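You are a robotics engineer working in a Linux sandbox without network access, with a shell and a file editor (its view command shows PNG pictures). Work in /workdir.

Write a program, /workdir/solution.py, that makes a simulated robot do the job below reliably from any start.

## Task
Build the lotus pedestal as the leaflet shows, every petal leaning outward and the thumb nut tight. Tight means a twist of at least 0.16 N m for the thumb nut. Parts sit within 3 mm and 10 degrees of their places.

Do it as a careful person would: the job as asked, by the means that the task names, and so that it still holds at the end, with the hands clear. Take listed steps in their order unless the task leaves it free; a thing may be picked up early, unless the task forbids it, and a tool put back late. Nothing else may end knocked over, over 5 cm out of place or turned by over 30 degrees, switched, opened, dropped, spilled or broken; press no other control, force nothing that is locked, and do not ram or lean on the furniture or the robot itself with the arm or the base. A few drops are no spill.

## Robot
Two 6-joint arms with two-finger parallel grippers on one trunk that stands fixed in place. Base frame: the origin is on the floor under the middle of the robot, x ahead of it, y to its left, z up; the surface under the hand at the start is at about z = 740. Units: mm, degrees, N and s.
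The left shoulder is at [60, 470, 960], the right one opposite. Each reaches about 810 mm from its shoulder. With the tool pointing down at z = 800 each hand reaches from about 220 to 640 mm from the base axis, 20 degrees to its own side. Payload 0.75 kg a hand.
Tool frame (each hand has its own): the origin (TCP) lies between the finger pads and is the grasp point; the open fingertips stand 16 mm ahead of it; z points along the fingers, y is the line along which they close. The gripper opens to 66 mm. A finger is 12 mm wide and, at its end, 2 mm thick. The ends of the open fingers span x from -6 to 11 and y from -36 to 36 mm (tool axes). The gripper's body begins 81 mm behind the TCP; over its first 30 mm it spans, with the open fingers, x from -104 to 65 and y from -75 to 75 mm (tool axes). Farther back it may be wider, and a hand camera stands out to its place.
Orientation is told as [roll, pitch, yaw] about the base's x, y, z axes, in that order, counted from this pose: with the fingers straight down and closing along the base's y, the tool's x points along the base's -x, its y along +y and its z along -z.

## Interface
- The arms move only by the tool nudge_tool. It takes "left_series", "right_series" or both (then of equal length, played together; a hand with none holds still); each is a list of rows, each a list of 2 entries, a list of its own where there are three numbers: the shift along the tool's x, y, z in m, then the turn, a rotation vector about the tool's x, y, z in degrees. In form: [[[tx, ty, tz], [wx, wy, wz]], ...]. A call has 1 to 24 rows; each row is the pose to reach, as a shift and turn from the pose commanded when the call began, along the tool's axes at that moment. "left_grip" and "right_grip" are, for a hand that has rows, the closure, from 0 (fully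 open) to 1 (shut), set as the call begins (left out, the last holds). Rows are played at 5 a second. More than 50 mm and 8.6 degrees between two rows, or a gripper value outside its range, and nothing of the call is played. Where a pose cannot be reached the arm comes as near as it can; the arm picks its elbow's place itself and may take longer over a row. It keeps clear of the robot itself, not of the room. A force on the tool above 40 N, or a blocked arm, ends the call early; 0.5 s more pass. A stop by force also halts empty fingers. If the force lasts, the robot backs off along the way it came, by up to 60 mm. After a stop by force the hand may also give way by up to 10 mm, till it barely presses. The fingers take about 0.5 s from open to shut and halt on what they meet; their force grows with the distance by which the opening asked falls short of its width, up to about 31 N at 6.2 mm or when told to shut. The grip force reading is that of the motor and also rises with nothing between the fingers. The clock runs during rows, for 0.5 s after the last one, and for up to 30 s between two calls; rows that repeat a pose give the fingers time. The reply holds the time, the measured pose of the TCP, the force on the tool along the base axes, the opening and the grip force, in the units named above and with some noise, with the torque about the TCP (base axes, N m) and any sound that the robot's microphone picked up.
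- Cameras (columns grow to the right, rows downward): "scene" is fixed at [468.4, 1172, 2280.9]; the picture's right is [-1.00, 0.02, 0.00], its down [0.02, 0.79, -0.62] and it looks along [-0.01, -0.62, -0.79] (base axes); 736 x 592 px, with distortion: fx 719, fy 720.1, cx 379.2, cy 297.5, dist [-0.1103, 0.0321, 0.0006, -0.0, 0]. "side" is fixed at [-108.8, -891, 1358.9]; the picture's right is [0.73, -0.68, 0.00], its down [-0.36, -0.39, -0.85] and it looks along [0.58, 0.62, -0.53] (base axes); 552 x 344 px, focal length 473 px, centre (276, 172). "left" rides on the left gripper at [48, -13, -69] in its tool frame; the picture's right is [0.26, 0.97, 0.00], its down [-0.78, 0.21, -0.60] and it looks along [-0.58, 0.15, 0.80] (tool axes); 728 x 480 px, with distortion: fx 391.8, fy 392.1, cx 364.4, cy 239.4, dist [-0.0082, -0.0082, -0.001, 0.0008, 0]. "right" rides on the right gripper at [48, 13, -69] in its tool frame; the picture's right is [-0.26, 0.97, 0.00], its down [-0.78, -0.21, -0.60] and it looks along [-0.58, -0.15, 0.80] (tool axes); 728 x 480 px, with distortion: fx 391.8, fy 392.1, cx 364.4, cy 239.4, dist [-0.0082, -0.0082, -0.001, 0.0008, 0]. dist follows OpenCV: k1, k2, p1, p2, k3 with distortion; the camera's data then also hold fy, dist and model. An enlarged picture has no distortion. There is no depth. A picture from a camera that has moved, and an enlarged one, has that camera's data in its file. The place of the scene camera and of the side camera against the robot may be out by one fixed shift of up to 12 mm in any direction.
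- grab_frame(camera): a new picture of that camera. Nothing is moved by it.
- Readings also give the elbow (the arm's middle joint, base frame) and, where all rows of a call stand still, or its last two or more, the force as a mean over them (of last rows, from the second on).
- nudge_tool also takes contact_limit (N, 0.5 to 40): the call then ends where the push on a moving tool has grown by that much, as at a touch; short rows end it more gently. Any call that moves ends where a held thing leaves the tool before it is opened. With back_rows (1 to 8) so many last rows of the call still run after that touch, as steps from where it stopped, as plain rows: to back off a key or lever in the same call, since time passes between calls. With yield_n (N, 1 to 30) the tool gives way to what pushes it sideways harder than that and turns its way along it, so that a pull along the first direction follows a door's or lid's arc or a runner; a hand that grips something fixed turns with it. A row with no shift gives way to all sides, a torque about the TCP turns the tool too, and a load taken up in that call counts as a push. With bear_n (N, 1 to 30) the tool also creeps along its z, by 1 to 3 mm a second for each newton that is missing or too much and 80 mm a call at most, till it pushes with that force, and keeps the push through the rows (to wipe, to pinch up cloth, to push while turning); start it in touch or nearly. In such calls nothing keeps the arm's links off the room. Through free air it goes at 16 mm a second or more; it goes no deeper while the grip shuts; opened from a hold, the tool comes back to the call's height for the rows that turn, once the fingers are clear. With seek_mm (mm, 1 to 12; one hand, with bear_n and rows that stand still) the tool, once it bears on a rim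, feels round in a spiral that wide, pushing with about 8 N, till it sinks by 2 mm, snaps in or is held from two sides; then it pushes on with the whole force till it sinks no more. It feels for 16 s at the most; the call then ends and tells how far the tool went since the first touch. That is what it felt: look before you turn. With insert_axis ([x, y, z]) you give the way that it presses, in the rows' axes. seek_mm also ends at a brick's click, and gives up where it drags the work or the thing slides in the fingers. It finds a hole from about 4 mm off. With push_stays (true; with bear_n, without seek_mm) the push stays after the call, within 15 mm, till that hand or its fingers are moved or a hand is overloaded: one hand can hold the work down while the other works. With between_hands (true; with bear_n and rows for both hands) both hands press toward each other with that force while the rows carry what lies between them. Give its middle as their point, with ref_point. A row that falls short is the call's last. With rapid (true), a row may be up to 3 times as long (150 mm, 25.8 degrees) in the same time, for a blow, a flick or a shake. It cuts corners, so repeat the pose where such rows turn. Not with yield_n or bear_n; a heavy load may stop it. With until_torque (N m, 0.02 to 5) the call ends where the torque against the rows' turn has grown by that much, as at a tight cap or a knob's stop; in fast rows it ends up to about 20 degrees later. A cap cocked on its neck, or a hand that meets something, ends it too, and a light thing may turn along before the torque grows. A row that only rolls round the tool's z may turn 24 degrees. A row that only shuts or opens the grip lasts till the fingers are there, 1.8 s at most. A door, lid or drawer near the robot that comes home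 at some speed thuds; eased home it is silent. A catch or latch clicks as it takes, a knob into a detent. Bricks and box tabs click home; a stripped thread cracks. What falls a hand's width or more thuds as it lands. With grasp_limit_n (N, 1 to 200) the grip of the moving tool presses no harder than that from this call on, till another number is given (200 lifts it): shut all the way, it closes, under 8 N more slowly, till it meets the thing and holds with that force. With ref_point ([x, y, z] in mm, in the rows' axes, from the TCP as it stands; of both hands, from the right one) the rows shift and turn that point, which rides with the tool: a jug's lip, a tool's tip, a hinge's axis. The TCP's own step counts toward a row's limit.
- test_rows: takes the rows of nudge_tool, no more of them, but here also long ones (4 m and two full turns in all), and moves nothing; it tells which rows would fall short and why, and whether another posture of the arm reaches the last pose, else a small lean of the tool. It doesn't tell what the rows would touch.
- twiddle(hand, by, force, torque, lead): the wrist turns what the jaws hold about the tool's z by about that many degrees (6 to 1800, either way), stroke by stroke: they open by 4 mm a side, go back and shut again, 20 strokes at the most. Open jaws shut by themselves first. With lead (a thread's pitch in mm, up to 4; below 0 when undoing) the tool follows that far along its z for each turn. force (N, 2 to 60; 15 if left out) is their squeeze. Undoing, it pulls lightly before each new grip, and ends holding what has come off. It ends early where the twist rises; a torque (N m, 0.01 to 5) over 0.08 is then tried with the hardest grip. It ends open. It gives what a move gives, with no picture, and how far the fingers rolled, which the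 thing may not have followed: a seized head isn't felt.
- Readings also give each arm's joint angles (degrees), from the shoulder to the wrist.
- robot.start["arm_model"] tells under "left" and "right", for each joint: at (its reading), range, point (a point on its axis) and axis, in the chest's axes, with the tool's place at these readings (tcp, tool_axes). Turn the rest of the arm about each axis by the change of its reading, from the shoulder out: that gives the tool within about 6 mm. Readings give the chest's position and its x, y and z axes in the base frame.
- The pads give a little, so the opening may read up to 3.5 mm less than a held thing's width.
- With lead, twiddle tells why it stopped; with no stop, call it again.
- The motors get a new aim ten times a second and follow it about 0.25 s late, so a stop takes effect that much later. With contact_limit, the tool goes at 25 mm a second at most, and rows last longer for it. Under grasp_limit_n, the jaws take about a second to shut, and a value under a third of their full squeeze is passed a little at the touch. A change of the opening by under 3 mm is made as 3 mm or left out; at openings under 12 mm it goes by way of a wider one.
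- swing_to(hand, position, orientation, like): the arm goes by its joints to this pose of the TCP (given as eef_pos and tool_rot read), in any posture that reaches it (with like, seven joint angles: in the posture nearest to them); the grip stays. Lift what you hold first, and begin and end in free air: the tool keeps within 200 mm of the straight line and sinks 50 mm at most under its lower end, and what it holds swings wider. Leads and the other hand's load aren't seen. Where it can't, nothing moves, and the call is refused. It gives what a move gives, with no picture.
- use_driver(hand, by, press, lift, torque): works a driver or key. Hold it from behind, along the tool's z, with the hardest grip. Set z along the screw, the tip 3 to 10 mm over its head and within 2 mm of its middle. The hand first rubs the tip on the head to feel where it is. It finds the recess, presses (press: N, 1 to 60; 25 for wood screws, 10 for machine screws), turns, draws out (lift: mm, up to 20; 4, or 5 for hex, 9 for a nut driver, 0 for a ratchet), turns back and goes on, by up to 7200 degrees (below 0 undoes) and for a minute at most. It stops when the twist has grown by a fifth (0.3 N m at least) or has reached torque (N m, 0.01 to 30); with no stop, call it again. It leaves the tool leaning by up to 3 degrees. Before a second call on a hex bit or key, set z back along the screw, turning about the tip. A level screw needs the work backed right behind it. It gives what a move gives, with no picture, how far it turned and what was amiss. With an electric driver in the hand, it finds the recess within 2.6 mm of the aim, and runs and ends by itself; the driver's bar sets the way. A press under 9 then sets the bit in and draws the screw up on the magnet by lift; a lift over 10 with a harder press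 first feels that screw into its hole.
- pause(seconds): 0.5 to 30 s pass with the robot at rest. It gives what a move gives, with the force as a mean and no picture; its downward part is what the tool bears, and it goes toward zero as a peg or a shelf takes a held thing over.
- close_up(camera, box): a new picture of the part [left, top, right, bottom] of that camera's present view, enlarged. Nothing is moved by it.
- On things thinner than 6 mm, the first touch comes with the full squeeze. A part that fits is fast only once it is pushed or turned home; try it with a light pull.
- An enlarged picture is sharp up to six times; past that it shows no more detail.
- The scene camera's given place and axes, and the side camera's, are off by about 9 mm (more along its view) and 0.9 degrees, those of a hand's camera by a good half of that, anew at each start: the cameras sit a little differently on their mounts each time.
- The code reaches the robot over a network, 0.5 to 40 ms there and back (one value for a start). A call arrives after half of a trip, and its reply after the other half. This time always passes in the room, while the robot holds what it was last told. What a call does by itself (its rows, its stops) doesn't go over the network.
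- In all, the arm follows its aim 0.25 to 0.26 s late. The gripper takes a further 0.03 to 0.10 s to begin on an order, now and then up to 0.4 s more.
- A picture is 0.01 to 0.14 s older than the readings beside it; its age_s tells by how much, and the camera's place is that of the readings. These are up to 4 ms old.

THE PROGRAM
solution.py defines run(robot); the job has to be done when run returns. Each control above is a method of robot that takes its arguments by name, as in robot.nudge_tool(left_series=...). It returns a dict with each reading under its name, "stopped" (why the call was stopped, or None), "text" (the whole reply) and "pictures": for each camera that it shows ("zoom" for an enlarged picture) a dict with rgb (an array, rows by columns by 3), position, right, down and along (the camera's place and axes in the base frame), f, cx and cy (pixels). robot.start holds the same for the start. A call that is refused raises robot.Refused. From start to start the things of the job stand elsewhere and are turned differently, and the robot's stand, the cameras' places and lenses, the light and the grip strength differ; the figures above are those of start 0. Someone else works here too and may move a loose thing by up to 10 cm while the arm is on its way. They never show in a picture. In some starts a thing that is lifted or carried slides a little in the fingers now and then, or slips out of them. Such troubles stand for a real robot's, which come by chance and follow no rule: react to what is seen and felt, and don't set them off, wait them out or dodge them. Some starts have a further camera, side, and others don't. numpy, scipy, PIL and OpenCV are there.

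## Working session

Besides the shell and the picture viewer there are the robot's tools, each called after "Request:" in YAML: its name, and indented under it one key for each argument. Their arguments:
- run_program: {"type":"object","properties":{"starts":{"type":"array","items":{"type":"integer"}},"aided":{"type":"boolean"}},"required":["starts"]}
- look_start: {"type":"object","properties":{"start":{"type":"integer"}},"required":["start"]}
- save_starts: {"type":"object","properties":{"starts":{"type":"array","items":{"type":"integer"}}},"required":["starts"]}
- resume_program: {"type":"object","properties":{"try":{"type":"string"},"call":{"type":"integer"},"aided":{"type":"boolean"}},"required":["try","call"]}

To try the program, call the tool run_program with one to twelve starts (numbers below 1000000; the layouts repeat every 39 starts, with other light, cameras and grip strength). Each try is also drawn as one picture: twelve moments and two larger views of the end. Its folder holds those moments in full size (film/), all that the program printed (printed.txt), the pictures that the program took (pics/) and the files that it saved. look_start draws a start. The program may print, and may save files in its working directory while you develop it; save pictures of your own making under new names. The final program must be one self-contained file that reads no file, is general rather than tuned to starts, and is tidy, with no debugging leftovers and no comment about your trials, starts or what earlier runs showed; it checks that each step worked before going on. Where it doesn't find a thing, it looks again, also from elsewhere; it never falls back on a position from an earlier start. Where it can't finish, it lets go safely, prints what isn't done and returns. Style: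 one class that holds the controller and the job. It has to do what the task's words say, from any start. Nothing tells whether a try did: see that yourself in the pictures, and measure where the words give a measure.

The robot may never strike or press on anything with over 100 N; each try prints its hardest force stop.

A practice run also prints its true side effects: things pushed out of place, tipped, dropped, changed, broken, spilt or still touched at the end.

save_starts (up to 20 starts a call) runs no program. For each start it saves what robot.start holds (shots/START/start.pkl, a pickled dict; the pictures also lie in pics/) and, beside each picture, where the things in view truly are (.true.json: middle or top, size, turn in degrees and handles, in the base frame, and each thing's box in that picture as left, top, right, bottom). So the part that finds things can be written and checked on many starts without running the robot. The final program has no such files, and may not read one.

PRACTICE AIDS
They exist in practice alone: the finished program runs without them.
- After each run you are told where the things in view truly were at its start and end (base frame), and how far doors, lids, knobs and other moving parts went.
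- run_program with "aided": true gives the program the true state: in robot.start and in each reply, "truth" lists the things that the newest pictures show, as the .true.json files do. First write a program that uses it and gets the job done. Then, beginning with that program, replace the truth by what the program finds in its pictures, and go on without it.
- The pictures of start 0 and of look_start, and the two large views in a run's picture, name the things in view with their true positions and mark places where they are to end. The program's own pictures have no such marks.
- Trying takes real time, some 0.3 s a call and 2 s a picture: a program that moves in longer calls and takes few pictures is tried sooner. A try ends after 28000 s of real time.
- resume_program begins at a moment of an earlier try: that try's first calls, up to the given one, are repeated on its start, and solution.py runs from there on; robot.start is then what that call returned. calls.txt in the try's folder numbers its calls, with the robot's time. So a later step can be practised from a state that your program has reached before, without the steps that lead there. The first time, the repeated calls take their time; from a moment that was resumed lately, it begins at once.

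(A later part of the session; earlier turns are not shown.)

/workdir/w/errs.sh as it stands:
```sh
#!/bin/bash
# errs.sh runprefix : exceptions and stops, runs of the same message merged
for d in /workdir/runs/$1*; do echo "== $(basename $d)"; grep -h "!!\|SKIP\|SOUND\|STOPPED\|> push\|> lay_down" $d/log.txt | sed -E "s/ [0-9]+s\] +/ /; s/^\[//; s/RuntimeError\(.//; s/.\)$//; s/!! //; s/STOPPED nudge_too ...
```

Request:
run_program:
  starts: [31,32,34,35,36,37,38,6,23,7,5,14]
  aided: true

```text
start 31: the program ran to its end; ended at 1839 s after 1230 calls; force stops 0; side effects: none; picture: runs/035_start31/film.png
truly, at the start (base frame, mm): pedestal base middle [400.0, 10.0, 844.0], turned -60.0 degrees; petal skirt middle [400.0, 185.0, 755.0], turned -90.0 degrees; ribbed bead middle [321.0, 295.0, 751.0], turned 49.0 degrees; flower plate middle [410.0, -160.0, 748.0], turned -90.0 degrees; wide petal ring middle [369.0, -267.0, 754.0], turned -89.0 degrees; narrow petal ring middle [323.0, 405.0, 753.0], turned -98.0 degrees; stamen collar middle [340.0, -377.0, 746.0], turned -21.0 degrees; seed pod middle [473.0, -476.0, 757.0], turned 157.0 degrees; large petal middle [332.0, 566.0, 746.0], turned 129.0 degrees; large petal middle [422.0, 457.0, 746.0], turned 19.0 degrees; large petal middle [446.0, 290.0, 746.0], turned -69.0 degrees; large petal middle [663.0, 387.0, 758.0], turned -2.0 degrees; large petal middle [557.0, 553.0, 746.0], turned -159.0 degrees; large petal middle [589.0, 274.0, 764.0], turned 76.0 degrees; small petal middle [312.0, -447.0, 746.0], turned -11.0 degrees; small petal middle [483.0, -213.0, 746.0], turned 126.0 degrees
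truly, at the end (base frame, mm): pedestal base middle [359.0, -29.0, 844.0], turned 9.0 degrees; petal skirt middle [360.0, -28.0, 781.0], turned -165.0 degrees; ribbed bead middle [360.0, -29.0, 807.0], turned -138.0 degrees; flower plate middle [359.0, -28.0, 826.0], turned -48.0 degrees; wide petal ring middle [359.0, -28.0, 849.0], turned -52.0 degrees; narrow petal ring middle [359.0, -29.0, 876.0], turned -112.0 degrees; stamen collar middle [359.0, -28.0, 895.0], turned -173.0 degrees; seed pod middle [359.0, -29.0, 917.0], turned 130.0 degrees; large petal middle [394.0, -72.0, 872.0], turned -52.0 degrees; large petal middle [304.0, -36.0, 872.0], turned -172.0 degrees; large petal middle [380.0, 23.0, 872.0], turned 68.0 degrees; large petal middle [414.0, -20.0, 872.0], turned 8.0 degrees; large petal middle [339.0, -80.0, 872.0], turned -112.0 degrees; large petal middle [325.0, 15.0, 872.0], turned 128.0 degrees; small petal middle [364.0, -66.0, 896.0], turned -82.0 degrees; small petal middle [325.0, -14.0, 896.0], turned 158.0 degrees
The pedestal is built; the nut took 0.32 N m.
built 20 calls 1230 sim 1838.5 real 4000 cpu 182

start 32: the program ran to its end; ended at 1851 s after 1154 calls; force stops 0; side effects: none; picture: runs/035_start32/film.png
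truly, at the start (base frame, mm): pedestal base middle [350.0, -90.0, 844.0], turned -60.0 degrees; petal skirt middle [360.0, 109.0, 755.0], turned -94.0 degrees; ribbed bead middle [450.0, 468.0, 751.0], turned 91.0 degrees; flower plate middle [353.0, -282.0, 748.0], turned -86.0 degrees; wide petal ring middle [286.0, -415.0, 754.0], turned -105.0 degrees; narrow petal ring middle [272.0, 441.0, 753.0], turned -144.0 degrees; stamen collar middle [390.0, -477.0, 746.0], turned -103.0 degrees; seed pod middle [486.0, -574.0, 757.0], turned -134.0 degrees; large petal middle [556.0, 450.0, 746.0], turned 86.0 degrees; large petal middle [443.0, 213.0, 758.0], turned 0.0 degrees; large petal middle [368.0, 236.0, 746.0], turned 21.0 degrees; large petal middle [293.0, 315.0, 746.0], turned -108.0 degrees; large petal middle [426.0, 363.0, 746.0], turned 63.0 degrees; large petal middle [568.0, 336.0, 764.0], turned -107.0 degrees; small petal middle [468.0, -347.0, 777.0], turned 174.0 degrees; small petal middle [600.0, -457.0, 746.0], turned -1.0 degrees
truly, at the end (base frame, mm): pedestal base middle [318.0, -90.0, 844.0], turned -128.0 degrees; petal skirt middle [318.0, -90.0, 781.0], turned 58.0 degrees; ribbed bead middle [319.0, -89.0, 807.0], turned 52.0 degrees; flower plate middle [319.0, -89.0, 826.0], turned -27.0 degrees; wide petal ring middle [318.0, -90.0, 849.0], turned -9.0 degrees; narrow petal ring middle [318.0, -89.0, 876.0], turned 112.0 degrees; stamen collar middle [318.0, -89.0, 895.0], turned 30.0 degrees; seed pod middle [318.0, -89.0, 917.0], turned -160.0 degrees; large petal middle [339.0, -141.0, 872.0], turned -69.0 degrees; large petal middle [284.0, -133.0, 872.0], turned -129.0 degrees; large petal middle [298.0, -38.0,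 872.0], turned 111.0 degrees; large petal middle [264.0, -81.0, 872.0], turned 171.0 degrees; large petal middle [353.0, -46.0, 872.0], turned 51.0 degrees; large petal middle [373.0, -98.0, 872.0], turned -9.0 degrees; small petal middle [348.0, -112.0, 896.0], turned -38.0 degrees; small petal middle [353.0, -75.0, 896.0], turned 22.0 degrees
The pedestal is built; the nut took 0.26 N m.
built 20 calls 1154 sim 1850.5 real 3587 cpu 197

start 34: the program ran to its end; ended at 1971 s after 1260 calls; force stops 0; side effects: none; picture: runs/035_start34/film.png
truly, at the start (base frame, mm): pedestal base middle [383.0, 26.0, 844.0], turned 99.0 degrees; petal skirt middle [400.0, 185.0, 755.0], turned -90.0 degrees; ribbed bead middle [403.0, 307.0, 751.0], turned -105.0 degrees; flower plate middle [405.0, -140.0, 748.0], turned -107.0 degrees; wide petal ring middle [406.0, -300.0, 754.0], turned -96.0 degrees; narrow petal ring middle [375.0, 395.0, 753.0], turned -5.0 degrees; stamen collar middle [301.0, -131.0, 746.0], turned -45.0 degrees; seed pod middle [318.0, -423.0, 757.0], turned -174.0 degrees; large petal middle [526.0, 563.0, 746.0], turned 136.0 degrees; large petal middle [297.0, 328.0, 746.0], turned 122.0 degrees; large petal middle [476.0, 403.0, 746.0], turned -101.0 degrees; large petal middle [663.0, 290.0, 758.0], turned 2.0 degrees; large petal middle [663.0, 407.0, 746.0], turned -105.0 degrees; large petal middle [637.0, 567.0, 746.0], turned 45.0 degrees; small petal middle [675.0, -275.0, 746.0], turned -95.0 degrees; small petal middle [490.0, -239.0, 746.0], turned 9.0 degrees
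truly, at the end (base frame, mm): pedestal base middle [340.0, -18.0, 844.0], turned 19.0 degrees; petal skirt middle [340.0, -17.0, 781.0], turned 25.0 degrees; ribbed bead middle [340.0, -17.0, 807.0], turned -151.0 degrees; flower plate middle [340.0, -17.0, 826.0], turned -150.0 degrees; wide petal ring middle [340.0, -17.0, 849.0], turned -101.0 degrees; narrow petal ring middle [340.0, -17.0, 876.0], turned 19.0 degrees; stamen collar middle [340.0, -17.0, 895.0], turned 10.0 degrees; seed pod middle [340.0, -17.0, 917.0], turned 40.0 degrees; large petal middle [350.0, 37.0, 872.0], turned 79.0 degrees; large petal middle [298.0, 19.0, 872.0], turned 139.0 degrees; large petal middle [392.0, 1.0, 872.0], turned 19.0 degrees; large petal middle [287.0, -35.0, 872.0], turned -161.0 degrees; large petal middle [329.0, -72.0, 872.0], turned -101.0 degrees; large petal middle [382.0, -53.0, 872.0], turned -41.0 degrees; small petal middle [377.0, -24.0, 896.0], turned -11.0 degrees; small petal middle [303.0, -10.0, 896.0], turned 169.0 degrees
The pedestal is built; the nut took 0.30 N m.
built 20 calls 1260 sim 1971.0 real 3840 cpu 178

start 35: the program ran to its end; ended at 2427 s after 1489 calls; force stops 0; side effects: none; picture: runs/035_start35/film.png
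truly, at the start (base frame, mm): pedestal base middle [413.0, 45.0, 844.0], turned 96.0 degrees; petal skirt middle [419.0, 263.0, 755.0], turned -7.0 degrees; ribbed bead middle [449.0, 411.0, 751.0], turned -67.0 degrees; flower plate middle [460.0, -110.0, 748.0], turned -90.0 degrees; wide petal ring middle [478.0, -221.0, 754.0], turned -86.0 degrees; narrow petal ring middle [359.0, 381.0, 753.0], turned -87.0 degrees; stamen collar middle [351.0, -326.0, 746.0], turned -76.0 degrees; seed pod middle [462.0, -328.0, 757.0], turned 151.0 degrees; large petal middle [710.0, 340.0, 746.0], turned 176.0 degrees; large petal middle [479.0, 632.0, 746.0], turned -166.0 degrees; large petal middle [524.0, 320.0, 758.0], turned 7.0 degrees; large petal middle [394.0, 542.0, 746.0], turned 66.0 degrees; large petal middle [696.0, 570.0, 746.0], turned 8.0 degrees; large petal middle [512.0, 486.0, 746.0], turned -84.0 degrees; small petal middle [572.0, -179.0, 752.0], turned -110.0 degrees; small petal middle [675.0, -440.0, 746.0], turned -45.0 degrees
truly, at the end (base frame, mm): pedestal base middle [410.0, -70.0, 844.0], turned 27.0 degrees; petal skirt middle [409.0, -70.0, 781.0], turned 118.0 degrees; ribbed bead middle [410.0, -70.0, 807.0], turned -134.0 degrees; flower plate middle [410.0, -69.0, 826.0], turned 171.0 degrees; wide petal ring middle [410.0, -70.0, 849.0], turned -155.0 degrees; narrow petal ring middle [410.0, -69.0, 876.0], turned -93.0 degrees; stamen collar middle [410.0, -70.0, 895.0], turned 20.0 degrees; seed pod middle [410.0, -70.0, 917.0], turned 126.0 degrees; large petal middle [460.0, -46.0, 872.0], turned 25.0 degrees; large petal middle [415.0, -14.0, 872.0], turned 85.0 degrees; large petal middle [405.0, -125.0, 872.0],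 turned -95.0 degrees; large petal middle [365.0, -37.0, 872.0], turned 145.0 degrees; large petal middle [455.0, -102.0, 872.0], turned -35.0 degrees; large petal middle [360.0, -93.0, 872.0], turned -155.0 degrees; small petal middle [427.0, -103.0, 896.0], turned -63.0 degrees; small petal middle [372.0, -67.0, 896.0], turned 177.0 degrees
The pedestal is built; the nut took 0.30 N m.
built 20 calls 1489 sim 2427.3 real 4604 cpu 362

start 36: the program ran to its end; ended at 1712 s after 1096 calls; force stops 0; side effects: none; picture: runs/035_start36/film.png
truly, at the start (base frame, mm): pedestal base middle [427.0, 26.0, 844.0], turned -175.0 degrees; petal skirt middle [443.0, 262.0, 755.0], turned -91.0 degrees; ribbed bead middle [307.0, 187.0, 751.0], turned -61.0 degrees; flower plate middle [481.0, -155.0, 748.0], turned 179.0 degrees; wide petal ring middle [348.0, -231.0, 754.0], turned 45.0 degrees; narrow petal ring middle [401.0, 402.0, 753.0], turned -47.0 degrees; stamen collar middle [397.0, -352.0, 746.0], turned -54.0 degrees; seed pod middle [650.0, -454.0, 757.0], turned 77.0 degrees; large petal middle [470.0, 465.0, 746.0], turned 168.0 degrees; large petal middle [658.0, 620.0, 746.0], turned 2.0 degrees; large petal middle [534.0, 324.0, 757.0], turned -24.0 degrees; large petal middle [375.0, 510.0, 746.0], turned -89.0 degrees; large petal middle [702.0, 486.0, 749.0], turned -127.0 degrees; large petal middle [719.0, 368.0, 746.0], turned 79.0 degrees; small petal middle [515.0, -255.0, 746.0], turned -75.0 degrees; small petal middle [485.0, -384.0, 746.0], turned 0.0 degrees
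truly, at the end (base frame, mm): pedestal base middle [423.0, -186.0, 844.0], turned -61.0 degrees; petal skirt middle [423.0, -187.0, 781.0], turned -25.0 degrees; ribbed bead middle [423.0, -185.0, 807.0], turned -154.0 degrees; flower plate middle [423.0, -187.0, 826.0], turned -72.0 degrees; wide petal ring middle [423.0, -186.0, 849.0], turned 118.0 degrees; narrow petal ring middle [423.0, -186.0, 876.0], turned -61.0 degrees; stamen collar middle [423.0, -186.0, 895.0], turned -127.0 degrees; seed pod middle [423.0, -186.0, 917.0], turned -11.0 degrees; large petal middle [448.0, -235.0, 872.0], turned -62.0 degrees; large petal middle [397.0, -137.0, 872.0], turned 118.0 degrees; large petal middle [452.0, -139.0, 872.0], turned 58.0 degrees; large petal middle [478.0, -188.0, 872.0], turned -2.0 degrees; large petal middle [367.0, -184.0, 872.0], turned 178.0 degrees; large petal middle [393.0, -233.0, 872.0], turned -122.0 degrees; small petal middle [455.0, -205.0, 896.0], turned -31.0 degrees; small petal middle [390.0, -205.0, 896.0], turned -151.0 degrees
The pedestal is built; the nut took 0.26 N m.
built 20 calls 1096 sim 1711.5 real 3543 cpu 184

start 37: the program ran to its end; ended at 2042 s after 1212 calls; force stops 0; side effects: none; picture: runs/035_start37/film.png
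truly, at the start (base frame, mm): pedestal base middle [400.0, 60.0, 844.0], turned -60.0 degrees; petal skirt middle [419.0, 249.0, 755.0], turned -88.0 degrees; ribbed bead middle [309.0, 259.0, 751.0], turned -22.0 degrees; flower plate middle [410.0, -110.0, 748.0], turned -90.0 degrees; wide petal ring middle [418.0, -223.0, 754.0], turned -93.0 degrees; narrow petal ring middle [428.0, 388.0, 753.0], turned -85.0 degrees; stamen collar middle [297.0, -91.0, 746.0], turned 49.0 degrees; seed pod middle [423.0, -347.0, 757.0], turned -70.0 degrees; large petal middle [478.0, 551.0, 746.0], turned 142.0 degrees; large petal middle [654.0, 506.0, 746.0], turned 129.0 degrees; large petal middle [323.0, 498.0, 746.0], turned -163.0 degrees; large petal middle [584.0, 503.0, 781.0], turned 178.0 degrees; large petal middle [608.0, 583.0, 746.0], turned -103.0 degrees; large petal middle [662.0, 360.0, 746.0], turned -106.0 degrees; small petal middle [453.0, -452.0, 746.0], turned -57.0 degrees; small petal middle [555.0, -214.0, 763.0], turned -109.0 degrees
truly, at the end (base frame, mm): pedestal base middle [350.0, -41.0, 844.0], turned 179.0 degrees; petal skirt middle [350.0, -41.0, 781.0], turned 139.0 degrees; ribbed bead middle [350.0, -41.0, 807.0], turned 91.0 degrees; flower plate middle [350.0, -41.0, 826.0], turned 120.0 degrees; wide petal ring middle [350.0, -41.0, 849.0], turned -123.0 degrees; narrow petal ring middle [350.0, -41.0, 876.0], turned 179.0 degrees; stamen collar middle [350.0, -41.0, 895.0], turned -124.0 degrees; seed pod middle [350.0, -42.0, 917.0], turned -57.0 degrees; large petal middle [295.0, -38.0, 872.0], turned 177.0 degrees; large petal middle [375.0, -91.0, 872.0], turned -63.0 degrees; large petal middle [325.0, 8.0,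 872.0], turned 117.0 degrees; large petal middle [406.0, -44.0, 872.0], turned -3.0 degrees; large petal middle [320.0, -88.0, 872.0], turned -123.0 degrees; large petal middle [380.0, 5.0, 872.0], turned 57.0 degrees; small petal middle [383.0, -61.0, 896.0], turned -31.0 degrees; small petal middle [351.0, -4.0, 896.0], turned 89.0 degrees
The pedestal is built; the nut took 0.28 N m.
built 20 calls 1212 sim 2041.9 real 3934 cpu 250

start 38: the program ran to its end; ended at 1609 s after 1037 calls; force stops 0; side effects: none; picture: runs/035_start38/film.png
truly, at the start (base frame, mm): pedestal base middle [366.0, -108.0, 844.0], turned 4.0 degrees; petal skirt middle [380.0, 78.0, 755.0], turned -99.0 degrees; ribbed bead middle [454.0, 195.0, 751.0], turned -82.0 degrees; flower plate middle [382.0, -272.0, 748.0], turned -94.0 degrees; wide petal ring middle [416.0, -408.0, 754.0], turned -87.0 degrees; narrow petal ring middle [330.0, 212.0, 753.0], turned 9.0 degrees; stamen collar middle [296.0, -240.0, 746.0], turned -6.0 degrees; seed pod middle [472.0, -575.0, 757.0], turned -43.0 degrees; large petal middle [334.0, 443.0, 746.0], turned 88.0 degrees; large petal middle [419.0, 296.0, 746.0], turned 179.0 degrees; large petal middle [301.0, 307.0, 746.0], turned -148.0 degrees; large petal middle [659.0, 280.0, 746.0], turned -53.0 degrees; large petal middle [518.0, 420.0, 746.0], turned -74.0 degrees; large petal middle [664.0, 177.0, 746.0], turned -30.0 degrees; small petal middle [388.0, -603.0, 746.0], turned -60.0 degrees; small petal middle [318.0, -597.0, 746.0], turned -45.0 degrees
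truly, at the end (base frame, mm): pedestal base middle [355.0, -95.0, 844.0], turned -133.0 degrees; petal skirt middle [354.0, -95.0, 781.0], turned 60.0 degrees; ribbed bead middle [354.0, -95.0, 807.0], turned 30.0 degrees; flower plate middle [354.0, -95.0, 826.0], turned 81.0 degrees; wide petal ring middle [354.0, -95.0, 849.0], turned 108.0 degrees; narrow petal ring middle [355.0, -95.0, 876.0], turned 109.0 degrees; stamen collar middle [355.0, -95.0, 895.0], turned -117.0 degrees; seed pod middle [354.0, -95.0, 917.0], turned -12.0 degrees; large petal middle [392.0, -54.0, 872.0], turned 48.0 degrees; large petal middle [300.0, -83.0, 872.0], turned 168.0 degrees; large petal middle [338.0, -42.0, 872.0], turned 108.0 degrees; large petal middle [409.0, -106.0, 872.0], turned -12.0 degrees; large petal middle [317.0, -136.0, 872.0], turned -132.0 degrees; large petal middle [371.0, -148.0, 872.0], turned -72.0 degrees; small petal middle [347.0, -132.0, 896.0], turned -101.0 degrees; small petal middle [383.0, -119.0, 896.0], turned -41.0 degrees
The pedestal is built; the nut took 0.27 N m.
built 20 calls 1037 sim 1608.6 real 3239 cpu 142

start 6: the program ran to its end; ended at 2161 s after 1409 calls; force stops 0; side effects: none; picture: runs/035_start6/film.png
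truly, at the start (base frame, mm): pedestal base middle [451.0, 45.0, 844.0], turned -92.0 degrees; petal skirt middle [441.0, 200.0, 755.0], turned 88.0 degrees; ribbed bead middle [769.0, 426.0, 751.0], turned 175.0 degrees; flower plate middle [507.0, -151.0, 748.0], turned -88.0 degrees; wide petal ring middle [499.0, -306.0, 754.0], turned 164.0 degrees; narrow petal ring middle [412.0, 363.0, 753.0], turned 153.0 degrees; stamen collar middle [394.0, -389.0, 746.0], turned 36.0 degrees; seed pod middle [402.0, -190.0, 757.0], turned -94.0 degrees; large petal middle [641.0, 496.0, 746.0], turned -22.0 degrees; large petal middle [530.0, 348.0, 746.0], turned 0.0 degrees; large petal middle [607.0, 236.0, 754.0], turned -53.0 degrees; large petal middle [666.0, 575.0, 746.0], turned -3.0 degrees; large petal middle [532.0, 460.0, 746.0], turned -35.0 degrees; large petal middle [757.0, 309.0, 746.0], turned 90.0 degrees; small petal middle [764.0, -295.0, 746.0], turned -52.0 degrees; small petal middle [760.0, -384.0, 746.0], turned -138.0 degrees
truly, at the end (base frame, mm): pedestal base middle [397.0, -51.0, 844.0], turned 172.0 degrees; petal skirt middle [397.0, -51.0, 781.0], turned -50.0 degrees; ribbed bead middle [397.0, -51.0, 807.0], turned 71.0 degrees; flower plate middle [397.0, -51.0, 826.0], turned 140.0 degrees; wide petal ring middle [397.0, -51.0, 849.0], turned -11.0 degrees; narrow petal ring middle [397.0, -51.0, 876.0], turned 52.0 degrees; stamen collar middle [397.0, -51.0, 895.0], turned 155.0 degrees; seed pod middle [397.0, -51.0, 917.0], turned 133.0 degrees; large petal middle [434.0, -9.0, 872.0], turned 48.0 degrees; large petal middle [343.0, -40.0, 872.0], turned 169.0 degrees; large petal middle [361.0, -93.0, 872.0], turned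 -131.0 degrees; large petal middle [451.0, -62.0, 872.0], turned -11.0 degrees; large petal middle [380.0, 2.0, 872.0], turned 109.0 degrees; large petal middle [415.0, -104.0, 872.0], turned -71.0 degrees; small petal middle [426.0, -74.0, 896.0], turned -38.0 degrees; small petal middle [432.0, -37.0, 896.0], turned 22.0 degrees
The pedestal is built; the nut took 0.26 N m.
built 20 calls 1409 sim 2160.8 real 4402 cpu 203

start 23: the program ran to its end; ended at 1664 s after 1081 calls; force stops 0; side effects: none; picture: runs/035_start23/film.png
truly, at the start (base frame, mm): pedestal base middle [400.0, -40.0, 844.0], turned -60.0 degrees; petal skirt middle [397.0, 175.0, 755.0], turned 95.0 degrees; ribbed bead middle [557.0, 491.0, 751.0], turned 87.0 degrees; flower plate middle [410.0, -210.0, 748.0], turned -90.0 degrees; wide petal ring middle [412.0, -326.0, 754.0], turned -84.0 degrees; narrow petal ring middle [425.0, 433.0, 753.0], turned -131.0 degrees; stamen collar middle [325.0, -515.0, 746.0], turned -97.0 degrees; seed pod middle [291.0, -241.0, 757.0], turned -117.0 degrees; large petal middle [430.0, 311.0, 746.0], turned 39.0 degrees; large petal middle [647.0, 516.0, 746.0], turned -3.0 degrees; large petal middle [512.0, 220.0, 781.0], turned -180.0 degrees; large petal middle [581.0, 382.0, 781.0], turned -180.0 degrees; large petal middle [662.0, 382.0, 746.0], turned 105.0 degrees; large petal middle [582.0, 220.0, 781.0], turned -180.0 degrees; small petal middle [477.0, -598.0, 746.0], turned -24.0 degrees; small petal middle [676.0, -354.0, 746.0], turned 103.0 degrees
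truly, at the end (base frame, mm): pedestal base middle [356.0, -36.0, 844.0], turned 119.0 degrees; petal skirt middle [357.0, -35.0, 781.0], turned 125.0 degrees; ribbed bead middle [357.0, -35.0, 807.0], turned -45.0 degrees; flower plate middle [356.0, -35.0, 826.0], turned 51.0 degrees; wide petal ring middle [356.0, -36.0, 849.0], turned 59.0 degrees; narrow petal ring middle [356.0, -36.0, 876.0], turned -119.0 degrees; stamen collar middle [357.0, -35.0, 895.0], turned 10.0 degrees; seed pod middle [356.0, -35.0, 917.0], turned 126.0 degrees; large petal middle [385.0, 12.0, 872.0], turned 59.0 degrees; large petal middle [330.0, 13.0, 872.0], turned 119.0 degrees; large petal middle [328.0, -83.0, 872.0], turned -121.0 degrees; large petal middle [384.0, -84.0, 872.0], turned -61.0 degrees; large petal middle [412.0, -36.0, 872.0], turned -1.0 degrees; large petal middle [301.0, -35.0, 872.0], turned 179.0 degrees; small petal middle [324.0, -17.0, 896.0], turned 151.0 degrees; small petal middle [389.0, -16.0, 896.0], turned 31.0 degrees
The pedestal is built; the nut took 0.33 N m.
built 20 calls 1081 sim 1664.0 real 3212 cpu 159

start 7: the program ran to its end; ended at 2014 s after 1325 calls; force stops 0; side effects: none; picture: runs/035_start7/film.png
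truly, at the start (base frame, mm): pedestal base middle [363.0, -12.0, 844.0], turned -92.0 degrees; petal skirt middle [392.0, 178.0, 755.0], turned -92.0 degrees; ribbed bead middle [437.0, 284.0, 751.0], turned -178.0 degrees; flower plate middle [401.0, -168.0, 748.0], turned -110.0 degrees; wide petal ring middle [429.0, -320.0, 754.0], turned -87.0 degrees; narrow petal ring middle [406.0, 514.0, 753.0], turned 60.0 degrees; stamen collar middle [317.0, -302.0, 746.0], turned -109.0 degrees; seed pod middle [415.0, -492.0, 757.0], turned -94.0 degrees; large petal middle [655.0, 320.0, 746.0], turned 150.0 degrees; large petal middle [304.0, 222.0, 746.0], turned 0.0 degrees; large petal middle [514.0, 268.0, 781.0], turned -177.0 degrees; large petal middle [337.0, 358.0, 746.0], turned -91.0 degrees; large petal middle [552.0, 532.0, 746.0], turned 170.0 degrees; large petal middle [672.0, 450.0, 746.0], turned 82.0 degrees; small petal middle [417.0, -396.0, 746.0], turned 131.0 degrees; small petal middle [651.0, -361.0, 746.0], turned 73.0 degrees
truly, at the end (base frame, mm): pedestal base middle [372.0, -14.0, 844.0], turned -95.0 degrees; petal skirt middle [373.0, -15.0, 781.0], turned 91.0 degrees; ribbed bead middle [373.0, -15.0, 807.0], turned -4.0 degrees; flower plate middle [373.0, -14.0, 826.0], turned -70.0 degrees; wide petal ring middle [372.0, -14.0, 849.0], turned 25.0 degrees; narrow petal ring middle [372.0, -14.0, 876.0], turned -155.0 degrees; stamen collar middle [373.0, -14.0, 895.0], turned 109.0 degrees; seed pod middle [372.0, -14.0, 917.0], turned 79.0 degrees; large petal middle [327.0, 17.0, 872.0], turned 145.0 degrees; large petal middle [377.0, 41.0, 872.0], turned 85.0 degrees; large petal middle [422.0, 9.0, 872.0], turned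 25.0 degrees; large petal middle [322.0, -38.0, 872.0], turned -155.0 degrees; large petal middle [368.0, -70.0, 872.0], turned -95.0 degrees; large petal middle [418.0, -46.0, 872.0], turned -35.0 degrees; small petal middle [335.0, -11.0, 896.0], turned 175.0 degrees; small petal middle [394.0, 16.0, 896.0], turned 55.0 degrees
The pedestal is built; the nut took 0.28 N m.
built 20 calls 1325 sim 2013.9 real 4058 cpu 225

start 5: the program ran to its end; ended at 2698 s after 1357 calls; force stops 0; side effects: none; picture: runs/035_start5/film.png
truly, at the start (base frame, mm): pedestal base middle [462.0, 65.0, 844.0], turned -110.0 degrees; petal skirt middle [456.0, 240.0, 755.0], turned -179.0 degrees; ribbed bead middle [702.0, 596.0, 751.0], turned 71.0 degrees; flower plate middle [519.0, -116.0, 748.0], turned -84.0 degrees; wide petal ring middle [507.0, -231.0, 754.0], turned -87.0 degrees; narrow petal ring middle [455.0, 404.0, 753.0], turned 10.0 degrees; stamen collar middle [383.0, -354.0, 746.0], turned -60.0 degrees; seed pod middle [474.0, -357.0, 757.0], turned -111.0 degrees; large petal middle [549.0, 450.0, 746.0], turned -128.0 degrees; large petal middle [427.0, 491.0, 746.0], turned -91.0 degrees; large petal middle [585.0, 327.0, 781.0], turned 174.0 degrees; large petal middle [733.0, 488.0, 746.0], turned -88.0 degrees; large petal middle [520.0, 561.0, 746.0], turned -74.0 degrees; large petal middle [780.0, 369.0, 774.0], turned 17.0 degrees; small petal middle [419.0, -93.0, 746.0], turned 130.0 degrees; small petal middle [770.0, -402.0, 746.0], turned 77.0 degrees
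truly, at the end (base frame, mm): pedestal base middle [425.0, 23.0, 844.0], turned -27.0 degrees; petal skirt middle [425.0, 23.0, 781.0], turned 106.0 degrees; ribbed bead middle [425.0, 23.0, 807.0], turned 12.0 degrees; flower plate middle [425.0, 22.0, 826.0], turned 51.0 degrees; wide petal ring middle [425.0, 23.0, 849.0], turned 95.0 degrees; narrow petal ring middle [455.0, 404.0, 753.0], turned 10.0 degrees; stamen collar middle [383.0, -354.0, 746.0], turned -60.0 degrees; seed pod middle [474.0, -357.0, 757.0], turned -111.0 degrees; large petal middle [470.0, 55.0, 872.0], turned 35.0 degrees; large petal middle [430.0, -32.0, 872.0], turned -85.0 degrees; large petal middle [380.0, -10.0, 872.0], turned -145.0 degrees; large petal middle [420.0, 78.0, 872.0], turned 95.0 degrees; large petal middle [476.0, 0.0, 872.0], turned -25.0 degrees; large petal middle [641.0, 222.0, 768.0], turned -140.0 degrees; small petal middle [419.0, -93.0, 746.0], turned 130.0 degrees; small petal middle [770.0, -402.0, 746.0], turned 77.0 degrees
Gave up: no large petal is to be seen.
Not done: 1 x large petal not fitted, 1 x narrow petal ring not fitted, 1 x stamen collar not fitted, 6 x small petal not fitted, 1 x seed pod not fitted, 1 x thumb nut not fitted, thumb nut not tight
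built 9 calls 1357 sim 2698.4 real 4901 cpu 1122

start 14: the program ran to its end; ended at 2105 s after 1277 calls; force stops 0; side effects: none; picture: runs/035_start14/film.png
truly, at the start (base frame, mm): pedestal base middle [462.0, -36.0, 844.0], turned 112.0 degrees; petal skirt middle [500.0, 135.0, 755.0], turned -90.0 degrees; ribbed bead middle [387.0, 222.0, 751.0], turned -90.0 degrees; flower plate middle [415.0, -217.0, 748.0], turned -14.0 degrees; wide petal ring middle [510.0, -340.0, 754.0], turned -90.0 degrees; narrow petal ring middle [400.0, 116.0, 753.0], turned 177.0 degrees; stamen collar middle [379.0, -308.0, 746.0], turned 22.0 degrees; seed pod middle [454.0, -489.0, 757.0], turned 18.0 degrees; large petal middle [548.0, 396.0, 746.0], turned 62.0 degrees; large petal middle [464.0, 292.0, 746.0], turned 115.0 degrees; large petal middle [767.0, 427.0, 746.0], turned -53.0 degrees; large petal middle [460.0, 433.0, 746.0], turned 56.0 degrees; large petal middle [755.0, 358.0, 746.0], turned 96.0 degrees; large petal middle [561.0, 270.0, 758.0], turned 19.0 degrees; small petal middle [628.0, -323.0, 777.0], turned 180.0 degrees; small petal middle [514.0, -518.0, 746.0], turned 168.0 degrees
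truly, at the end (base frame, mm): pedestal base middle [435.0, -102.0, 844.0], turned 152.0 degrees; petal skirt middle [435.0, -102.0, 781.0], turned 20.0 degrees; ribbed bead middle [435.0, -102.0, 807.0], turned 169.0 degrees; flower plate middle [436.0, -102.0, 826.0], turned -24.0 degrees; wide petal ring middle [435.0, -102.0, 849.0], turned -89.0 degrees; narrow petal ring middle [435.0, -102.0, 876.0], turned -145.0 degrees; stamen collar middle [436.0, -102.0, 895.0], turned 102.0 degrees; seed pod middle [435.0, -102.0, 917.0], turned 30.0 degrees; large petal middle [388.0, -131.0, 872.0], turned -149.0 degrees; large petal middle [387.0, -75.0, 872.0], turned 151.0 degrees; large petal middle [435.0, -47.0, 872.0], turned 91.0 degrees; large petal middle [436.0, -157.0, 872.0], turned -89.0 degrees; large petal middle [484.0, -129.0, 872.0], turned -29.0 degrees; large petal middle [483.0, -74.0, 872.0], turned 31.0 degrees; small petal middle [473.0, -99.0, 896.0], turned 5.0 degrees; small petal middle [419.0, -136.0, 896.0], turned -115.0 degrees
The pedestal is built; the nut took 0.29 N m.
built 20 calls 1277 sim 2105.2 real 3910 cpu 227
```

```bash
cd /workdir && ls runs | tail -15 && wc -l src/*.py && bash w/errs.sh 035 | head -120
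```

```text
034_start34
034_start5
034_start6
035_start14
035_start23
035_start31
035_start32
035_start34
035_start35
035_start36
035_start37
035_start38
035_start5
035_start6
035_start7
   131 src/a_geom.py
   139 src/b_mesh.py
   256 src/c_parts.py
   329 src/d_vision.py
    80 src/d_zpush.py
    76 src/e_arm.py
   385 src/f_control.py
    86 src/g_calib.py
   202 src/h_find.py
   291 src/i_handle.py
   256 src/j_stack.py
   241 src/k_petal.py
   134 src/l_nut.py
   125 src/m_job.py
  2731 total
== 035_start14
376 > push x2; 411 inspect LP isn't where it was; 469 > push; 480 inspect LP isn't where it was; 483 > push; 681 insert SP missed its slot; 704 take SP isn't where it was; 842 > push x4; 899 inspect SP isn't where it was x2; 907 > push; 916 inspect SP isn't where it was; 919 > push; 931 inspect SP isn't where it was; 934 > push; 944 inspect SP isn't where it was; 947 > push; 957 inspect SP isn't where it was; 960 > push; 975 > lay_down right; 1104 (right hand): torque grew by amount asked x2; 1171 (right hand): held thing left tool; 1209 > push x2
== 035_start23
190 take LP isn't where it was; 370 > lay_down right; 457 > lay_down left; 759 > push x3; 817 > lay_down right x2; 1054 > push
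== 035_start31
709 > lay_down right; 767 > push x3; 815 inspect SP isn't where it was; 825 > lay_down right; 903 insert SP missed its slot; 1007 (right hand): torque grew by amount asked; 1068 (right hand): held thing left tool; 1133 turn_nut thumb nut doesn't get tight; 1171 (right hand): held thing left tool; 1204 > push
== 035_start32
125 (right hand): held thing left tool; 125 take flower plate slipped; 165 take flower plate isn't where it was; 170 inspect flower plate isn't where it was; 416 (left hand): held thing left tool; 416 SOUND heard: thud; 420 hand_over LP slipped; 425 > push; 523 > lay_down right; 712 take SP isn't where it was; 744 (right hand): held thing left tool x2; 838 hand_over SP slipped; 1008 > lay_down right; 1050 (right hand): torque grew by amount asked x2; 1128 > push
== 035_start34
269 > lay_down left; 318 insert LP missed its slot; 321 > lay_down right x2; 474 > push x2; 570 > lay_down left; 847 > lay_down right; 907 > push x2; 954 > lay_down right; 1087 (right hand): torque grew by amount asked x3; 1195 > push x2
== 035_start35
141 (right hand): held thing left tool; 141 take flower plate slipped; 335 (left hand): held thing left tool; 479 > lay_down left; 480 (left hand): held thing left tool; 482 lay_down LP slipped; 595 > push; 621 inspect stamen collar isn't where it was x2; 633 take stamen collar isn't where it was; 638 inspect stamen collar isn't where it was x5; 798 take SP isn't where it was; 803 inspect SP isn't where it was; 818 (right hand): held thing left tool; 818 take SP slipped; 834 > lay_down right; 944 > push; 985 take SP isn't where it was; 1040 > lay_down right; 1112 (right hand): held thing left tool; 1112 take SP slipped; 1170 inspect SP isn't where it was; 1356 (right hand): torque grew by amount asked x2; 1383 (right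 hand): held thing left tool; 1424 > push x2
== 035_start36
381 > lay_down left; 761 > push x3; 810 inspect SP isn't where it was; 823 > lay_down right; 879 (right hand): arm was blocked; 917 inspect thumb nut isn't where it was; 928 > lay_down right; 969 (right hand): torque grew by amount asked x2; 1032 (right hand): held thing left tool; 1069 > push
== 035_start37
270 take grip on LP failed; 367 > lay_down left x2; 438 (left hand): held thing left tool; 440 lay_down LP slipped; 481 > push; 732 > lay_down right; 733 (right hand): held thing left tool; 733 SOUND heard: thud; 735 lay_down SP slipped; 761 > lay_down left; 849 > lay_down right; 850 (right hand): held thing left tool; 852 lay_down SP slipped; 858 inspect SP isn't where it was; 863 > push x4; 1072 (right hand): torque grew by amount asked x2; 1147 > push x2
== 035_start38
362 > push; 398 (left hand): held thing left tool; 400 take grip on LP failed; 468 > lay_down right; 537 take narrow petal ring isn't where it was; 542 inspect narrow petal ring isn't where it was; 820 > lay_down right; 966 (right hand): torque grew by amount asked x2; 1011 > push
== 035_start5
104 inspect ribbed bead isn't where it was; 143 take ribbed bead isn't where it was; 148 inspect ribbed bead isn't where it was; 335 take LP isn't where it was; 420 unplug LP jams in its rack; 427 take LP isn't where it was; 487 > push x2; 505 inspect LP isn't where it was; 512 take LP isn't where it was; 526 (left hand): held thing left tool; 526 take LP slipped; 532 > push; 568 (left hand): held thing left tool; 568 take LP slipped; 574 > push; 593 > lay_down left; 650 > push; 671 (left hand): held thing left tool; 671 SOUND heard: thud; 675 hand_over LP slipped; 713 search_for no LP is to be seen x4; 875 (right hand): arm was blocked; 889 inspect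 LP isn't where it was; 928 search_for no LP is to be seen x11; 1330 > push
== 035_start6
365 (left hand): held thing left tool; 368 hand_over LP slipped; 371 > push x5; 486 (left hand): held thing left tool; 486 take LP slipped; 536 > lay_down left x2; 868 > push; 904 > lay_down right; 948 > push; 1130 (right hand): held thing left tool; 1154 (right hand): torque grew by amount asked; 1220 turn_nut thumb nut doesn't get tight; 1245 (right hand): torque grew by amount asked; 1269 (right hand): held thing left tool x2; 1344 > push x2
== 035_start7
257 take LP isn't where it was; 344 > push; 379 > lay_down left; 393 take grip on LP failed x2; 466 > push; 628 (right hand): held thing left tool; 628 SOUND heard: thud; 632 hand_over SP slipped; 729 > push x2; 750 take SP isn't where it was; 764 > lay_down right; 885 > push; 886 push no way to SP; 891 > push x2; 934 > lay_down right; 1048 set_on_stud thumb nut doesn't go over stud x2; 1098 (right hand): torque grew by amount asked x7; 1221 (right hand): held thing left tool; 1260 > push x2
```

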